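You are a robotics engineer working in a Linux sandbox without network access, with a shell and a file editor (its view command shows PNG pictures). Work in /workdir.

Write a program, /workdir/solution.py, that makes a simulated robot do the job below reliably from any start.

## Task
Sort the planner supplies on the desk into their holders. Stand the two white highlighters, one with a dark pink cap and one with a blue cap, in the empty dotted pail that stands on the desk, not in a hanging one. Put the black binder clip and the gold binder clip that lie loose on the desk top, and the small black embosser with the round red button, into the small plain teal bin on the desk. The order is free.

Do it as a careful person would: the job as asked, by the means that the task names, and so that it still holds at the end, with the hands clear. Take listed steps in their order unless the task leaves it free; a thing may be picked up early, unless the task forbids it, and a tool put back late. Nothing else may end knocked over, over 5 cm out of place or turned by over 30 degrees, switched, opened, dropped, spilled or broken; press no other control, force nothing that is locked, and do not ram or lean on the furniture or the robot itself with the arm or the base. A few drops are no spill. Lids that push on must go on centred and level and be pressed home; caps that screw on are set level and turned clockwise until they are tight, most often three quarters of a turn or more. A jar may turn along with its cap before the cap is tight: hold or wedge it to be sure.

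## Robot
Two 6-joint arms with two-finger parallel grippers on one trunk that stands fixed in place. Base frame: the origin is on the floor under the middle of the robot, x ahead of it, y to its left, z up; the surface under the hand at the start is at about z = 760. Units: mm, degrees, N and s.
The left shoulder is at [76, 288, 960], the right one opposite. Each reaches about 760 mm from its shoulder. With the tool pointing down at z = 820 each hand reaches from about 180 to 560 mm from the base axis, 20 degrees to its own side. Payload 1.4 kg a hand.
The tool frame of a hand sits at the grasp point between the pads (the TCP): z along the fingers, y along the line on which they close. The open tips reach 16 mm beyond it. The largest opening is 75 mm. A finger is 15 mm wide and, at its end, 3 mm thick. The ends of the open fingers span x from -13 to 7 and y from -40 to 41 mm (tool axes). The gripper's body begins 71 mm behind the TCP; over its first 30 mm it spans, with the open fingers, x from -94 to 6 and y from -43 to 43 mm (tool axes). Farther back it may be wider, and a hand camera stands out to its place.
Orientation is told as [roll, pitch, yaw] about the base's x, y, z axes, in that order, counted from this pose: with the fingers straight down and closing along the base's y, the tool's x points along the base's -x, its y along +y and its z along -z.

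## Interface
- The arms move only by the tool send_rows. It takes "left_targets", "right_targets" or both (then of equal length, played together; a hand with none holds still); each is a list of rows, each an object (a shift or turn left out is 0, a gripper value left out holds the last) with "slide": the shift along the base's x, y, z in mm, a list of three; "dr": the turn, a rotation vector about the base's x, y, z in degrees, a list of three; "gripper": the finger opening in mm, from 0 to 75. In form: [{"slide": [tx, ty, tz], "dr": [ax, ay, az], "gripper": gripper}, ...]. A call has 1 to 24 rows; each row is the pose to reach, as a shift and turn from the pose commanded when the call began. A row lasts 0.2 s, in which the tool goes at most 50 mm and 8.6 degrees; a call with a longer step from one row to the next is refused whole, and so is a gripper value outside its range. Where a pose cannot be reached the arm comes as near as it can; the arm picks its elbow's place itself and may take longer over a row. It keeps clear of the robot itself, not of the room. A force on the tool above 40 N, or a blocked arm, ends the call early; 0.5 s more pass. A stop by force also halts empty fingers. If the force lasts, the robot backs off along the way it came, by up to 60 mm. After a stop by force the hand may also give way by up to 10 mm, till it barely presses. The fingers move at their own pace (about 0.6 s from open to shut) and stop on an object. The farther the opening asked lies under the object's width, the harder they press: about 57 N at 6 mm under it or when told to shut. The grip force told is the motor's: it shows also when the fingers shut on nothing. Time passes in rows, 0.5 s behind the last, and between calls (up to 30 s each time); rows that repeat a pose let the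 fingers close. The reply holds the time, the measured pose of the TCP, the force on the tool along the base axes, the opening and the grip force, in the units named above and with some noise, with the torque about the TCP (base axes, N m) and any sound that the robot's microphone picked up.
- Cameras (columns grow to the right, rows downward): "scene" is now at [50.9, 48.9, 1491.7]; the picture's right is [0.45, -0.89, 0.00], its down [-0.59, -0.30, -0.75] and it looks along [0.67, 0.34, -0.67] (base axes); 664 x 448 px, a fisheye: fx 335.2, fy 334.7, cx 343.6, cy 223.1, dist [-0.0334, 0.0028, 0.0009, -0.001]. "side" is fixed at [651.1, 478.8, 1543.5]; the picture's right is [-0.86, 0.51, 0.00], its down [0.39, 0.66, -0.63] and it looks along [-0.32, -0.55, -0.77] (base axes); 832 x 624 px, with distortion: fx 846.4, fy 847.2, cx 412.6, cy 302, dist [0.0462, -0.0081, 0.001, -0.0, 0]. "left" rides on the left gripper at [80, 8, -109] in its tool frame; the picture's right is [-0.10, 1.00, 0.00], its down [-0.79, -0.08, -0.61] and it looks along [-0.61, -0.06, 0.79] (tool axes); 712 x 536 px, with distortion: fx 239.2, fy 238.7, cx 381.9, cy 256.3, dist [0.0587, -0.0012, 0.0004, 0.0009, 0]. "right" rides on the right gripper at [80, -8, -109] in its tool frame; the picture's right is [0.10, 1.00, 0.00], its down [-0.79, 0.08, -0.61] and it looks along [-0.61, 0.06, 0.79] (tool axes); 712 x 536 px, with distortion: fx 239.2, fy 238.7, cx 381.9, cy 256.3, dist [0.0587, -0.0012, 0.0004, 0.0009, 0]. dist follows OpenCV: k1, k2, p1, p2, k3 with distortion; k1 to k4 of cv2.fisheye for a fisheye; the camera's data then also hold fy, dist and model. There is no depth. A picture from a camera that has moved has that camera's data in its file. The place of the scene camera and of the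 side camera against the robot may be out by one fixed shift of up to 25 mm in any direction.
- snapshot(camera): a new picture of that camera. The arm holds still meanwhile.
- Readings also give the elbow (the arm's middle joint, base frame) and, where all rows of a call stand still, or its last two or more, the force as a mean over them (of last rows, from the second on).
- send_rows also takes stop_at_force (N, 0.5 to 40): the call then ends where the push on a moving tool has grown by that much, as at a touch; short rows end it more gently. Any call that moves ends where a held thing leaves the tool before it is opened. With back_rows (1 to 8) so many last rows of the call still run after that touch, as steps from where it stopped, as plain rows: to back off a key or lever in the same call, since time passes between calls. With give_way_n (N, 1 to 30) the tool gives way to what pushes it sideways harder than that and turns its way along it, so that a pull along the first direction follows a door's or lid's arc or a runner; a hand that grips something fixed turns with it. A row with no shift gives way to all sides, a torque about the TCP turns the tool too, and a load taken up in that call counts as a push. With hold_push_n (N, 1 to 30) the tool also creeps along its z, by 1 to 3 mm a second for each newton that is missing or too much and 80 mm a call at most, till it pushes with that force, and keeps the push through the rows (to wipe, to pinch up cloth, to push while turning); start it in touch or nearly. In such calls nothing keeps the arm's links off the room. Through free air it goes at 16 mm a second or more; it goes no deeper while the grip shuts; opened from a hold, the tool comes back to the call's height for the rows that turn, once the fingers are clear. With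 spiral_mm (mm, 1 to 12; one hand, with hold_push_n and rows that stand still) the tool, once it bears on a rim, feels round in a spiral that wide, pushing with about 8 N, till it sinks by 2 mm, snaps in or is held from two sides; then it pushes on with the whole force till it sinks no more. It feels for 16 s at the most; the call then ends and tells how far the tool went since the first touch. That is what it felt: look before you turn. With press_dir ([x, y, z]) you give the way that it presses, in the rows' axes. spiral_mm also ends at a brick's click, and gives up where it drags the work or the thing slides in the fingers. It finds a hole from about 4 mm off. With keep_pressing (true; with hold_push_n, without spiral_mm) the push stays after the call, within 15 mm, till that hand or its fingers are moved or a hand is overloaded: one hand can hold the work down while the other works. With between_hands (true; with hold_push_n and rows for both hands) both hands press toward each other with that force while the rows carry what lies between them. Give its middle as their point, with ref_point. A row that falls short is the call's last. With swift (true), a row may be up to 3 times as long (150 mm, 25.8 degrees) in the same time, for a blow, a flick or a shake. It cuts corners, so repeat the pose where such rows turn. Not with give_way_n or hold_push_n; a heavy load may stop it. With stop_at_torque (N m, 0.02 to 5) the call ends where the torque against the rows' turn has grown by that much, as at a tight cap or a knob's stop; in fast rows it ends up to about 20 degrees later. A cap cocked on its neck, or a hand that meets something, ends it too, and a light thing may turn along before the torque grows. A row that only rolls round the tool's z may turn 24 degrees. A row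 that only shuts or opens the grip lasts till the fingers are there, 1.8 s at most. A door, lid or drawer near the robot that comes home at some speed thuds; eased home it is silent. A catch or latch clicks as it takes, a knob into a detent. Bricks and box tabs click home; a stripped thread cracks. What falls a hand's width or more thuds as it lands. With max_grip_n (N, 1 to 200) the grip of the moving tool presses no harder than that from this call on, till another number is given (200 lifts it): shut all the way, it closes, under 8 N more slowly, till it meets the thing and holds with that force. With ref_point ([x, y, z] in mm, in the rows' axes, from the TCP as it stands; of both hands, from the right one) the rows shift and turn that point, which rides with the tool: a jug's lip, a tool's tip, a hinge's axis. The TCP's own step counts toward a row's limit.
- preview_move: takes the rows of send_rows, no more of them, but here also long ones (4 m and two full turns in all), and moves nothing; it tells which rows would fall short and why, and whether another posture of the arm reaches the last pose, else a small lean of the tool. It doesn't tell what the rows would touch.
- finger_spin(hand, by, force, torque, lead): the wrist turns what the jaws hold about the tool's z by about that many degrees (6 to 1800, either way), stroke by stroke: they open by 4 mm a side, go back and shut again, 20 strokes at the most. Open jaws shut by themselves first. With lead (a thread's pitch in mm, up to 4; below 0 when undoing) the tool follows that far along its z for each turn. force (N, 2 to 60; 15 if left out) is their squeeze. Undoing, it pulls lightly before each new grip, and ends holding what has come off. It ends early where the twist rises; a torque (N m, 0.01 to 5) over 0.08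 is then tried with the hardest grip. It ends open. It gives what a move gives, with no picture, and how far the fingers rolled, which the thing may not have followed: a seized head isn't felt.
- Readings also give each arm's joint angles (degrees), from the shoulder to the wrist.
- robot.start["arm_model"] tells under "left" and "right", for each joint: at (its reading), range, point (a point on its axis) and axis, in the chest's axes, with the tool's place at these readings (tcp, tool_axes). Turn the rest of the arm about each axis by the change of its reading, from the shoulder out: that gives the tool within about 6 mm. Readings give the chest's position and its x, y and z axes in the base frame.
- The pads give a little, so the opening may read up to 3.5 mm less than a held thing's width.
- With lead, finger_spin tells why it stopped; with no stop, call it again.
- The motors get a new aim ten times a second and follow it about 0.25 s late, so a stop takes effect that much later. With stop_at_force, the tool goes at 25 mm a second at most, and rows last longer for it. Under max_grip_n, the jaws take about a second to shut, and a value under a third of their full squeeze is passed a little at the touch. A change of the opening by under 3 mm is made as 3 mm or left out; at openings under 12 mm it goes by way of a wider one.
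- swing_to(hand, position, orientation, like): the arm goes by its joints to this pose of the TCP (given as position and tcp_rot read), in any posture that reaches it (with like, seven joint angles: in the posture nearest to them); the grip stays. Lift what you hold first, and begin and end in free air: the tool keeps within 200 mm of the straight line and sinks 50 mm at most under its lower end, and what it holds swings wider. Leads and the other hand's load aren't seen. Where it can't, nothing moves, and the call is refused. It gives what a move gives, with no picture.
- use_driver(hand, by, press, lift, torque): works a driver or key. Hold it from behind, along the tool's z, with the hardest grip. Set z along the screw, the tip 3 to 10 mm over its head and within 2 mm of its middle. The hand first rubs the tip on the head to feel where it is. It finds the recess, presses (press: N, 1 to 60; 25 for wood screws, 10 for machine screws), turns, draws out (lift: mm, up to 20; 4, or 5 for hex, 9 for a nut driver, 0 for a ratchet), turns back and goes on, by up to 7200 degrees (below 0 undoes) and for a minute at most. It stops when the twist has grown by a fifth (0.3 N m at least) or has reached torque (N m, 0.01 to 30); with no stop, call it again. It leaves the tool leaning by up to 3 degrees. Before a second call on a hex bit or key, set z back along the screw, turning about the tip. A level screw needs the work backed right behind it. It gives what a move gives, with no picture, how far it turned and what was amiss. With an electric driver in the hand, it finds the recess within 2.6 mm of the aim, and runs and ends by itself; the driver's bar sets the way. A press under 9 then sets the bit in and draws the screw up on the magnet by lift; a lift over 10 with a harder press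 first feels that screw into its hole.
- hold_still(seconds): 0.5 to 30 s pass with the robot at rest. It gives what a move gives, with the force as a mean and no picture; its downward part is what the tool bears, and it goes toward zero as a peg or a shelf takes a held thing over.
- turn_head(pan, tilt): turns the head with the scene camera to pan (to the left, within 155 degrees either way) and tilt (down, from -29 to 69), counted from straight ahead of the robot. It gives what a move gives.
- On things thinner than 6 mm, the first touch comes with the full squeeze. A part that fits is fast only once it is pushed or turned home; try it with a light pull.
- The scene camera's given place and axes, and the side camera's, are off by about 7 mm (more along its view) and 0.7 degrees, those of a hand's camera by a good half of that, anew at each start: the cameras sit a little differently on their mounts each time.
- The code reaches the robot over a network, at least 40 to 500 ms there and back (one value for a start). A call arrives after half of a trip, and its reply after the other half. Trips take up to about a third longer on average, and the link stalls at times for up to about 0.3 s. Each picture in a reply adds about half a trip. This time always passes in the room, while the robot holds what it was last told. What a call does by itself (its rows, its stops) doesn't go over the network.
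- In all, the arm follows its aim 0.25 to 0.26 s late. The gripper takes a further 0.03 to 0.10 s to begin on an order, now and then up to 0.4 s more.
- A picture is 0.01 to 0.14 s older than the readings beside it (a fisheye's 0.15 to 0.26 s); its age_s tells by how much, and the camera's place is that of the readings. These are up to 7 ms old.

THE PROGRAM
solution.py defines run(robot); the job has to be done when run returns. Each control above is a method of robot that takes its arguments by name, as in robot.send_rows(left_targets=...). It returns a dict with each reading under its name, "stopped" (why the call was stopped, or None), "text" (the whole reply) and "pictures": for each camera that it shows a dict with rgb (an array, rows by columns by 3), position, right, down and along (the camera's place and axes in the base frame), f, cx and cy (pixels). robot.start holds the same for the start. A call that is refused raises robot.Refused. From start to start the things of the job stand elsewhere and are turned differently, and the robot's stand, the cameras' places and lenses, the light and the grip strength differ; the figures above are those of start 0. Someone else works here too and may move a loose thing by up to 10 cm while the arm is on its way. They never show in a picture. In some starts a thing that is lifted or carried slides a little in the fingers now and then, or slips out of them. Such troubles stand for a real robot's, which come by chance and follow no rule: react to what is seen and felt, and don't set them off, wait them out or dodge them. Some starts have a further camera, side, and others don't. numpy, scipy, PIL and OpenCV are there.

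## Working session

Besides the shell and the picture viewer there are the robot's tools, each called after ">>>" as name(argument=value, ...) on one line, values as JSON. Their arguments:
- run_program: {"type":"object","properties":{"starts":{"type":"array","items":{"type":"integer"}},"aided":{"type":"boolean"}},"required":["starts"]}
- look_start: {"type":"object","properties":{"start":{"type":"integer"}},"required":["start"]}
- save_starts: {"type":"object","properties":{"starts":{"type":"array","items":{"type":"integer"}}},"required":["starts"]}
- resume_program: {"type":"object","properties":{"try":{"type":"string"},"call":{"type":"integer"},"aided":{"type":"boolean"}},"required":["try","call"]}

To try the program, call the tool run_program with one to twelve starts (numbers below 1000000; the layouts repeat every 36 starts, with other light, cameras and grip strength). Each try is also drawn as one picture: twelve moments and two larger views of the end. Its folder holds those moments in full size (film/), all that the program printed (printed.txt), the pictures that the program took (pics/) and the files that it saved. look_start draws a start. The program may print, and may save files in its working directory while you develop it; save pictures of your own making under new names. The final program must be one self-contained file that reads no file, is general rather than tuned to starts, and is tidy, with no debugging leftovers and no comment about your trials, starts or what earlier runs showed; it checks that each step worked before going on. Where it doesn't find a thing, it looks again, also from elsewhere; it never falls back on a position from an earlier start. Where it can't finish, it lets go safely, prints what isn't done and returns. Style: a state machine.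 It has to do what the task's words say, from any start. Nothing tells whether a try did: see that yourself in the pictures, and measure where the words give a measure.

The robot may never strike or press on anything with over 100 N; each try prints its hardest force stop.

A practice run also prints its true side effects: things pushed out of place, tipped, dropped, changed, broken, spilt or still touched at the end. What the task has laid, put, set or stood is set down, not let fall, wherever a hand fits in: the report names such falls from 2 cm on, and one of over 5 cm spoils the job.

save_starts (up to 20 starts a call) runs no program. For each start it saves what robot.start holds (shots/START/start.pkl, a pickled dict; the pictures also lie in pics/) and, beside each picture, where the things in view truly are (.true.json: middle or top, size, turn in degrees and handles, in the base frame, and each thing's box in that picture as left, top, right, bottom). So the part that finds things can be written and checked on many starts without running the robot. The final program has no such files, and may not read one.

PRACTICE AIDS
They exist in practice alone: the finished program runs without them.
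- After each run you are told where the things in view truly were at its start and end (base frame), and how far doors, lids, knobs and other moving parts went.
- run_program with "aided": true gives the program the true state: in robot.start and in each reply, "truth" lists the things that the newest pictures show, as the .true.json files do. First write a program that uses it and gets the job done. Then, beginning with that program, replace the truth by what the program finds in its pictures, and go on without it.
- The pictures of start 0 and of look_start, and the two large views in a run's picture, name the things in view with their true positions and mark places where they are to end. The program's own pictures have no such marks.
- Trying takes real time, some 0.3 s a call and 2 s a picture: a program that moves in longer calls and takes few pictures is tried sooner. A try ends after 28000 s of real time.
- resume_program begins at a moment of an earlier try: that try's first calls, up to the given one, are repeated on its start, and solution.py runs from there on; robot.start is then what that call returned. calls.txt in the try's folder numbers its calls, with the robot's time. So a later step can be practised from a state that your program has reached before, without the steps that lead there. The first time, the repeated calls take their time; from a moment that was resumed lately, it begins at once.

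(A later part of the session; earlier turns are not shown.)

View /workdir/v/a.png

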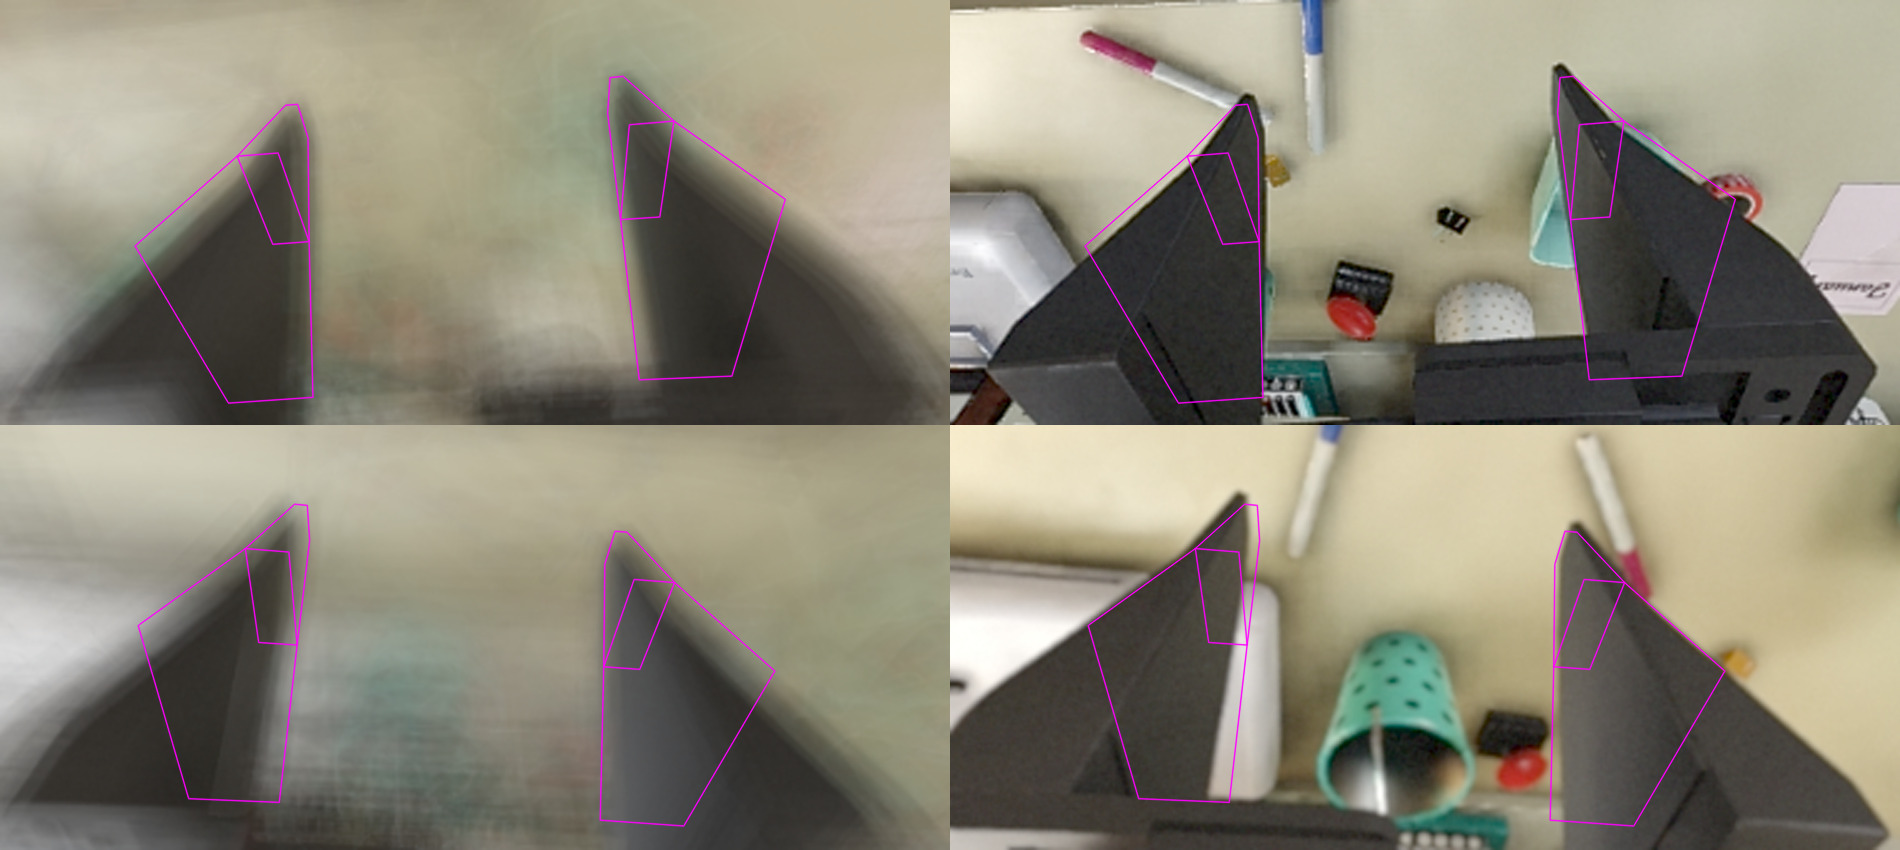

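```bash
cd /workdir; ls -la . src runs
```

```text
.:
total 97500
drwxr-xr-x  8 agent agent     4096 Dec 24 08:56 .
drwxr-xr-x 22 root  root      4096 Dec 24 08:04 ..
-rw-r--r--  1 agent agent     3096 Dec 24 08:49 base.py
-rw-r--r--  1 agent agent     4720 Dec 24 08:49 base2.py
-rw-r--r--  1 agent agent     1276 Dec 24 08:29 cal1.py
-rw-r--r--  1 agent agent     1712 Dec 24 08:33 cal2.py
-rw-r--r--  1 agent agent      931 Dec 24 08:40 cal3.py
-rw-r--r--  1 agent agent      269 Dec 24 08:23 crop.py
-rw-r--r--  1 agent agent     1332 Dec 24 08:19 err.py
-rw-r--r--  1 agent agent     1186 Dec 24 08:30 geo.py
-rw-r--r--  1 agent agent     1118 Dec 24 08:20 kin.py
-rw-r--r--  1 agent agent      662 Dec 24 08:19 lay.py
-rw-r--r--  1 agent agent      761 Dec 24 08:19 mont.py
-rw-r--r--  1 agent agent      654 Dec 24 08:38 ov1.py
-rw-r--r--  1 agent agent     1153 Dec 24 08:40 ov2.py
drwxr-xr-x  2 agent agent     4096 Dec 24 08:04 pics
drwxr-xr-x  9 agent agent     4096 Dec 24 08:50 runs
-rw-r--r--  1 agent agent     4068 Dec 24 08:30 sfm.py
-rw-r--r--  1 agent agent 99718409 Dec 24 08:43 shape1.pkl
-rw-r--r--  1 agent agent     7850 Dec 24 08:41 shape1.py
drwxr-xr-x 42 agent agent     4096 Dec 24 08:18 shots
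-rw-r--r--  1 agent agent     6903 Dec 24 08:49 solution.py
drwxr-xr-x  2 agent agent     4096 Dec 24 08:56 src
drwxr-xr-x  3 agent agent     4096 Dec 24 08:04 start0
-rw-r--r--  1 agent agent     1201 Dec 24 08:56 tmp.py
drwxr-xr-x  2 agent agent     4096 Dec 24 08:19 v

runs:
total 36
drwxr-xr-x 9 agent agent 4096 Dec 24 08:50 .
drwxr-xr-x 8 agent agent 4096 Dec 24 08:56 ..
drwxr-xr-x 4 agent agent 4096 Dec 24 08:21 003_start0
drwxr-xr-x 4 agent agent 4096 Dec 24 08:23 004_start0
drwxr-xr-x 4 agent agent 4096 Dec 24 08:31 005_start11
drwxr-xr-x 4 agent agent 4096 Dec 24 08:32 005_start16
drwxr-xr-x 4 agent agent 4096 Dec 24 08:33 005_start4
drwxr-xr-x 4 agent agent 4096 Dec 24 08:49 006_start16
drwxr-xr-x 4 agent agent 4096 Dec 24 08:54 007_start16

src:
total 16
drwxr-xr-x 2 agent agent 4096 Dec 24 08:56 .
drwxr-xr-x 8 agent agent 4096 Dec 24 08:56 ..
-rw-r--r-- 1 agent agent 6907 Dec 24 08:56 p1_geometry.py
```

```bash
cd /workdir; cat src/p1_geometry.py; cat base2.py; cat geo.py; cat lay.py
```

```text
"""Sort the planner supplies: highlighters into the pail, clips and embosser into the bin.

Things are found by fitting the outlines of their known shapes to the pictures. The same
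outlines calibrate the arms and cameras while the job goes on. Grips, set-downs and ways are
planned against a model of the desk, and a state machine checks every step.

Lengths are in mm, angles in radians, and poses are 4 x 4 matrices, alone or in batches.
"""

import enum
from collections import namedtuple

import cv2
import numpy as np
from scipy.ndimage import gaussian_filter1d
from scipy.spatial.transform import Rotation

DEG = np.pi / 180
DESK_Z = 760.0
X, Y, Z = np.eye(3)


# ---------------------------------------------------------------------------- poses

def shift(offset):
    offset = np.asarray(offset, float)
    pose = np.tile(np.eye(4), offset.shape[:-1] + (1, 1))
    pose[..., :3, 3] = offset
    return pose


def turn(axis, angle=1.0):
    """The turn about axis by angle; without an angle, axis is a rotation vector."""
    vector = np.asarray(axis, float) * np.asarray(angle, float)[..., None]
    pose = shift(np.zeros(vector.shape))
    matrices = Rotation.from_rotvec(vector.reshape(-1, 3)).as_matrix()
    pose[..., :3, :3] = matrices.reshape(vector.shape + (3,))
    return pose


def xyz(x, y, z):
    return np.stack(np.broadcast_arrays(x, y, z), -1).astype(float)


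def origin(pose):
    return pose[..., :3, 3]


def inverse(pose):
    return np.linalg.inv(pose)


def carry(pose, points):
    """Points given in a pose's own frame, in the frame that the pose is given in."""
    return points @ np.swapaxes(pose[..., :3, :3], -1, -2) + origin(pose)[..., None, :]


def nudged(pose, twist):
    """The pose shifted by twist[:3] and turned about its own origin by twist[3:]."""
    moved = turn(twist[..., 3:]) @ pose
    moved[..., :3, 3] = origin(pose) + twist[..., :3]
    return moved


def twist_between(start, end):
    rotation = end[..., :3, :3] @ np.swapaxes(start[..., :3, :3], -1, -2)
    return np.concatenate([origin(end) - origin(start),
                           Rotation.from_matrix(rotation).as_rotvec()], -1)


def length(vector):
    return np.linalg.norm(vector, axis=-1)


def ramp(value, low, high):
    return np.clip((value - low) / (high - low), 0, 1)


def grid(reach, steps, first=X, second=Y):
    a, b = np.meshgrid(*[np.linspace(-reach, reach, steps)] * 2)
    return a.reshape(-1, 1) * first + b.reshape(-1, 1) * second


# ---------------------------------------------------------------------------- the robot

class HeadModel:
    """The errors in the told place of the head camera."""

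    spread = np.r_[[12.0] * 3, [0.8 * DEG] * 3]

    def __init__(self):
        self.errors = np.zeros(6)

    def frames(self, told, errors):
        """The camera's carrier in the base frame, and the camera on its carrier."""
        carrier = shift(errors[..., :3]) @ told @ turn(errors[..., 3:])
        return carrier, shift(0 * errors[..., :3])


class ArmModel:
    """An arm's kinematics, and the errors of its joints, its foot and its camera mount."""

    spread = np.r_[[1.0 * DEG] * 3, [3.0 * DEG] * 3, [10.0] * 3, [4.0] * 3, [0.3 * DEG] * 3]
    axes = (Z, Y, Y, Y, Z, X)
    links = ((20, 0, 0), (0, 0, 264), (245, 0, 60), (74, 0, 0), (0, 0, 0), (166.3, 0, -44))
    tool_turn = turn(Y, 90 * DEG)
    lowest = np.array([-140, -84, -60, -85, -85, -115]) * DEG
    highest = np.array([140, 114, 81, 85, 85, 115]) * DEG
    sag_per_lever = np.array([0, 0.001, 0.0017, 0.003, 0.008, 0]) * DEG

    def __init__(self, side, mount):
        self.side = side
        self.foot = np.array([60.0, 300.0 * side, 960.0])
        self.mount = mount
        self.errors = np.zeros(15)

    def chain(self, joints):
        """The frames after each of the six joints, and the tool's, as the motors read them."""
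        frames, frame = [], shift(self.foot)
        for index, (axis, link) in enumerate(zip(self.axes, self.links)):
            frames.append(frame @ turn(axis, joints[..., index]))
            frame = frames[-1] @ shift(link)
        return frames + [frame @ self.tool_turn]

    def solve(self, tool):
        """Joints for a read tool pose, elbow up, and by how many mm it is out of reach."""
        flange = tool @ inverse(shift(self.links[5]) @ self.tool_turn)
        wrist = origin(flange) - self.foot
        swing = np.arctan2(wrist[..., 1], wrist[..., 0])
        local = turn(Z, -swing) @ flange
        pitch = np.arctan2(-local[..., 2, 0], local[..., 0, 0])
        yaw = np.arcsin(np.clip(local[..., 1, 0], -1, 1))
        roll = np.arctan2(-local[..., 1, 2], local[..., 1, 1])
        out = length(wrist[..., :2]) - self.links[0][0] - self.links[3][0] * np.cos(pitch)
        up = wrist[..., 2] + self.links[3][0] * np.sin(pitch)
        upper, fore, span = length(self.links[1]), length(self.links[2]), np.hypot(out, up)
        lift = np.arccos(np.clip((upper**2 + span**2 - fore**2) / (2 * upper * span), -1, 1))
        bend = np.arccos(np.clip((upper**2 + fore**2 - span**2) / (2 * upper * fore), -1, 1))
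        shoulder = np.pi / 2 - np.arctan2(up, out) - lift
        elbow = np.pi / 2 + np.arctan2(self.links[2][2], self.links[2][0]) - bend
        joints = np.stack([swing, shoulder, elbow, pitch - shoulder - elbow, yaw, roll], -1)
        return joints, np.maximum(span - upper - fore, 0)

    def sag(self, joints):
        frames = self.chain(joints)
        weight_at = origin(frames[5]) + 70 * frames[5][..., :3, 0]
        levers = [(np.cross(weight_at - origin(frame), -Z) * (frame[..., :3, :3] @ axis)).sum(-1)
                  for frame, axis in zip(frames, self.axes)]
        return np.stack(levers, -1) * self.sag_per_lever

    def true_tool(self, joints, errors=None):
        """Where the tool really is when the motors read these joints."""
        errors = self.errors if errors is None else errors
        bent = joints + self.sag(joints) + errors[..., :6]
        return shift(errors[..., 6:9]) @ self.chain(bent)[-1]

    def joints_for(self, tool):
        """What the motors have to read for the tool to be really at this pose."""
        bent = self.solve(shift(-self.errors[6:9]) @ tool)[0] - self.errors[:6]
        return bent - self.sag(bent)

    def shortfall(self, tool):
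        """How far a true pose lies beyond the arm's range (degrees and mm); below 0 within it."""
        bent, short = self.solve(shift(-self.errors[6:9]) @ tool)
        joints = bent - self.errors[:6]
        return np.maximum(self.lowest - joints, joints - self.highest).max(-1) / DEG + short

    def frames(self, told, errors):
        """The tool in the base frame and the camera on the tool, for a told camera pose."""
        joints = self.solve(told @ inverse(self.mount))[0]
        mount = shift(errors[..., 9:12]) @ self.mount @ turn(errors[..., 12:])
        return self.true_tool(joints, errors), mount


import numpy as np, pickle, time
from scipy.spatial.transform import Rotation as Rot
R_DOWN=np.diag([-1.,1.,-1.])
SIDE={'left':1,'right':-1}
R_TOOL=np.array([[0,0,1],[0,1,0],[-1,0,0.]])
def rx(a): c,s=np.cos(a),np.sin(a); return np.array([[1,0,0],[0,c,-s],[0,s,c]])
def ry(a): c,s=np.cos(a),np.sin(a); return np.array([[c,0,s],[0,1,0],[-s,0,c]])
def rz(a): c,s=np.cos(a),np.sin(a); return np.array([[c,-s,0],[s,c,0],[0,0,1]])
def rpy_to_R(rpy): return Rot.from_euler('xyz',rpy,degrees=True).as_matrix()@R_DOWN
def joints(hand,q):
    s=SIDE[hand]; return np.radians([-s*q[0],q[1],q[3]-90,q[4],s*(q[5]-90),-s*q[6]])
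def fk(hand,a):
    R=rz(a[0]);p=np.array([60,300*SIDE[hand],960.])+R@[20,0,0]
    R=R@ry(a[1]);p=p+R@[0,0,264]
    R=R@ry(a[2]);p=p+R@[245,0,60]
    R=R@ry(a[3]);p=p+R@[74,0,0]
    R=R@rz(a[4])@rx(a[5]);p=p+R@[166.3,0,-44]
    return p,R@R_TOOL
def ik(hand,p,R):
    W=np.array(p)-R@[44,0,166.3]-[60,300*SIDE[hand],960]
    a1=np.arctan2(W[1],W[0]);M=rz(-a1)@R@R_TOOL.T
    a5=np.arcsin(M[1,0]);pit=np.arctan2(-M[2,0],M[0,0]);a6=np.arctan2(-M[1,2],M[1,1])
    r=np.hypot(W[0],W[1])-20-74*np.cos(pit);z=W[2]+74*np.sin(pit)
    L2=np.hypot(245,60);d=np.hypot(r,z)
    if d>264+L2: return None
    b=np.arccos((264**2+d*d-L2*L2)/(2*264*d));e=np.arccos((264**2+L2*L2-d*d)/(2*264*L2))
    a2=np.pi/2-np.arctan2(z,r)-b;a3=np.pi/2+np.arctan2(60,245)-e
    return np.array([a1,a2,a3,pit-a2-a3,a5,a6])
class Rig:
    def __init__(s,robot):
        s.r=robot;s.last=robot.start;s.log=[];s.cmd={h:s.pose(h) for h in SIDE}
    def pose(s,h): return np.array(s.last[h+'_position']),rpy_to_R(s.last[h+'_tcp_rot'])
    def q(s,h): return joints(h,s.last[h+'_joint angles'])
    def poses(s,h,L,**kw):
        g=kw.pop('gripper',None)
        for i in range(0,len(L),24):
            p0,R0=s.cmd[h]
            rows=[{'slide':(p-p0).tolist(),'dr':Rot.from_matrix(R@R0.T).as_rotvec(degrees=True).tolist()} for p,R in L[i:i+24]]
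            if g is not None: rows[0]['gripper']=g
            s.last=s.r.send_rows(**{h+'_targets':rows},**kw);s.cmd[h]=L[i:i+24][-1]
            if s.last['stopped'] or 'out of reach' in s.last['text']: print('STOP',s.last['stopped'],[v for k,v in s.last.items() if 'reach' in k]);s.cmd[h]=s.pose(h);break
        p,R=s.pose(h)
        print(h,'t',s.last['time'],'at',p,'err',(p-s.cmd[h][0]).round(1),Rot.from_matrix(R@s.cmd[h][1].T).as_rotvec(degrees=True).round(1),'fk',(fk(h,s.q(h))[0]-p).round(1),'dq',np.degrees(s.q(h)-ik(h,*s.cmd[h])).round(1),'F',s.last[h+'_wrist_force'],list(s.last['pictures']))
    def goq(s,h,q,**kw):
        q0=ik(h,*s.cmd[h]);n=1
        while 1:
            L=[fk(h,q0+(q-q0)*i/n) for i in range(n+1)]
            if all(np.linalg.norm(a[0]-b[0])<40 and Rot.from_matrix(a[1]@b[1].T).magnitude()<np.radians(8) for a,b in zip(L,L[1:])): break
            n+=1
        s.poses(h,L[1:],**kw)
    def go(s,h,p,rpy,**kw):
        q=ik(h,p,rpy_to_R(rpy));print('q',np.degrees(q).round());s.goq(h,q,**kw)
    def snap(s,c):
        r=s.r.snapshot(camera=c);s.log.append((c,r));return r
    def save(s): pickle.dump(s.log,open('log.pkl','wb'))
def tau(h,q):
    def U(a):
        R=rz(a[0])@ry(a[1]);p=R@[0,0,264];u=1.2*p[2]/2
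        R=R@ry(a[2]);u+=.9*(p+R@[120,0,50])[2];p=p+R@[245,0,60]
        R=R@ry(a[3]);u+=.45*(p+R@[60,0,50])[2];p=p+R@[74,0,0]
        R=R@rz(a[4])@rx(a[5]);u+=1.0*(p+R@[70,0,-3])[2];return u*9.81e-3
    return -np.array([(U(q+e*1e-4)-U(q-e*1e-4))/2e-4 for e in np.eye(6)])

CAL={'left':([0,-.2,-.8,-2.4,.5,.6],[-12.1,0,-1.1]),'right':([-.2,-.8,-1.1,-.4,-.4,-2.9],[-7.7,6.7,-7.9])}
SAG=np.array([0,.05,.13,.25,.8,.5])
def toq(h,p,R):
    q=ik(h,np.array(p)-CAL[h][1],R);return q-np.radians(CAL[h][0]+SAG*tau(h,q))
def O(yaw,pitch=0,roll=0): return rz(np.radians(yaw))@ry(np.radians(-pitch))@rx(np.radians(roll))@R_DOWN
class Rig2(Rig):
    def to(s,h,p,R,fix=0,**kw):
        q=toq(h,p,R);s.goq(h,q,**kw)
        for i in range(fix):
            s.goq(h,ik(h,*s.cmd[h])+q-ik(h,*s.pose(h)));print('   fix err',(s.pose(h)[0]-fk(h,q)[0]).round(1))
    def rel(s,h,d,n=5,**kw):
        p,R=s.cmd[h];s.poses(h,[(p+np.array(d)*i/n,R) for i in range(1,n+1)],**kw);s.true(h)
    def true(s,h):
        q=ik(h,*s.pose(h));print('   true',(fk(h,q+np.radians(CAL[h][0]+SAG*tau(h,q)))[0]+CAL[h][1]).round(1),'gap',s.last[h+'_finger_gap'],s.last[h+'_finger_force'],[l for l in s.last['text'].split('\n') if not l.startswith(('left_','right_','chest','head','time')) and 'allow' not in l])
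    def grip(s,h,g,**kw): s.poses(h,[s.cmd[h]]*2,gripper=g,**kw);s.true(h)
    def see(s,c,name):
        r=s.snap(c);r['reading']=s.last;print('SEE',[(t['centre'],t.get('yaw'),t.get('tilt'),t.get('now')) for t in r['truth'] if name in t['name'] and 'centre' in t])
import numpy as np,cv2
from scipy.spatial.transform import Rotation as Rot
def proj(p,X,pos=None,R=None):
    X=np.atleast_2d(np.array(X,float))
    if R is None: R=np.array([p['right'],p['down'],p['along']]).T
    if pos is None: pos=np.array(p['position'])
    c=(X-pos)@R
    d=p['dist']
    if p['model']=='fisheye':
        r=np.hypot(c[:,0],c[:,1]);th=np.arctan2(r,c[:,2]);td=th*(1+d[0]*th**2+d[1]*th**4+d[2]*th**6+d[3]*th**8)
        x=c[:,0]/r*td;y=c[:,1]/r*td
    else:
        a=c[:,0]/c[:,2];b=c[:,1]/c[:,2];r2=a*a+b*b;k=1+d[0]*r2+d[1]*r2**2+d[4]*r2**3
        x=a*k+2*d[2]*a*b+d[3]*(r2+2*a*a);y=b*k+d[2]*(r2+2*b*b)+2*d[3]*a*b
    return np.c_[p['f']*x+p['cx'],p['fy']*y+p['cy']]
def rays(p,uv):
    uv=np.atleast_2d(np.array(uv,float));K=np.array([[p['f'],0,p['cx']],[0,p['fy'],p['cy']],[0,0,1]])
    if p['model']=='fisheye': n=cv2.fisheye.undistortPoints(uv[:,None],K,np.array(p['dist'],float))[:,0]
    else: n=cv2.undistortPointsIter(uv[:,None],K,np.array(p['dist'],float),None,None,(3,40,1e-6))[:,0]
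    d=np.c_[n,np.ones(len(n))];return d/np.linalg.norm(d,axis=1)[:,None]
def camR(p): 
    U,_,V=np.linalg.svd(np.array([p['right'],p['down'],p['along']]).T);return U@V
import pickle,json,glob,sys
import numpy as np
def truth(n):
    T={}
    for f in sorted(glob.glob(f'shots/{n}/pics/*.true.json')):
        for t in json.load(open(f))['things']:
            if 'centre' in t: T[(t['name'],tuple(t['centre']))]=t
    return list(T.values())
if __name__=='__main__':
  for n in range(40):
    s=pickle.load(open(f'shots/{n}/start.pkl','rb'))
    print(n,list(s['pictures']),s['left_position'],s['right_position'],s['head pan, tilt'],s['chest position'])
    print('    ','; '.join(f"{t['name'][:9]} {[int(x) for x in t['centre']]} {t.get('yaw')}" for t in sorted(truth(n),key=lambda t:t['name']) if t['name']!='embosser button'))
```

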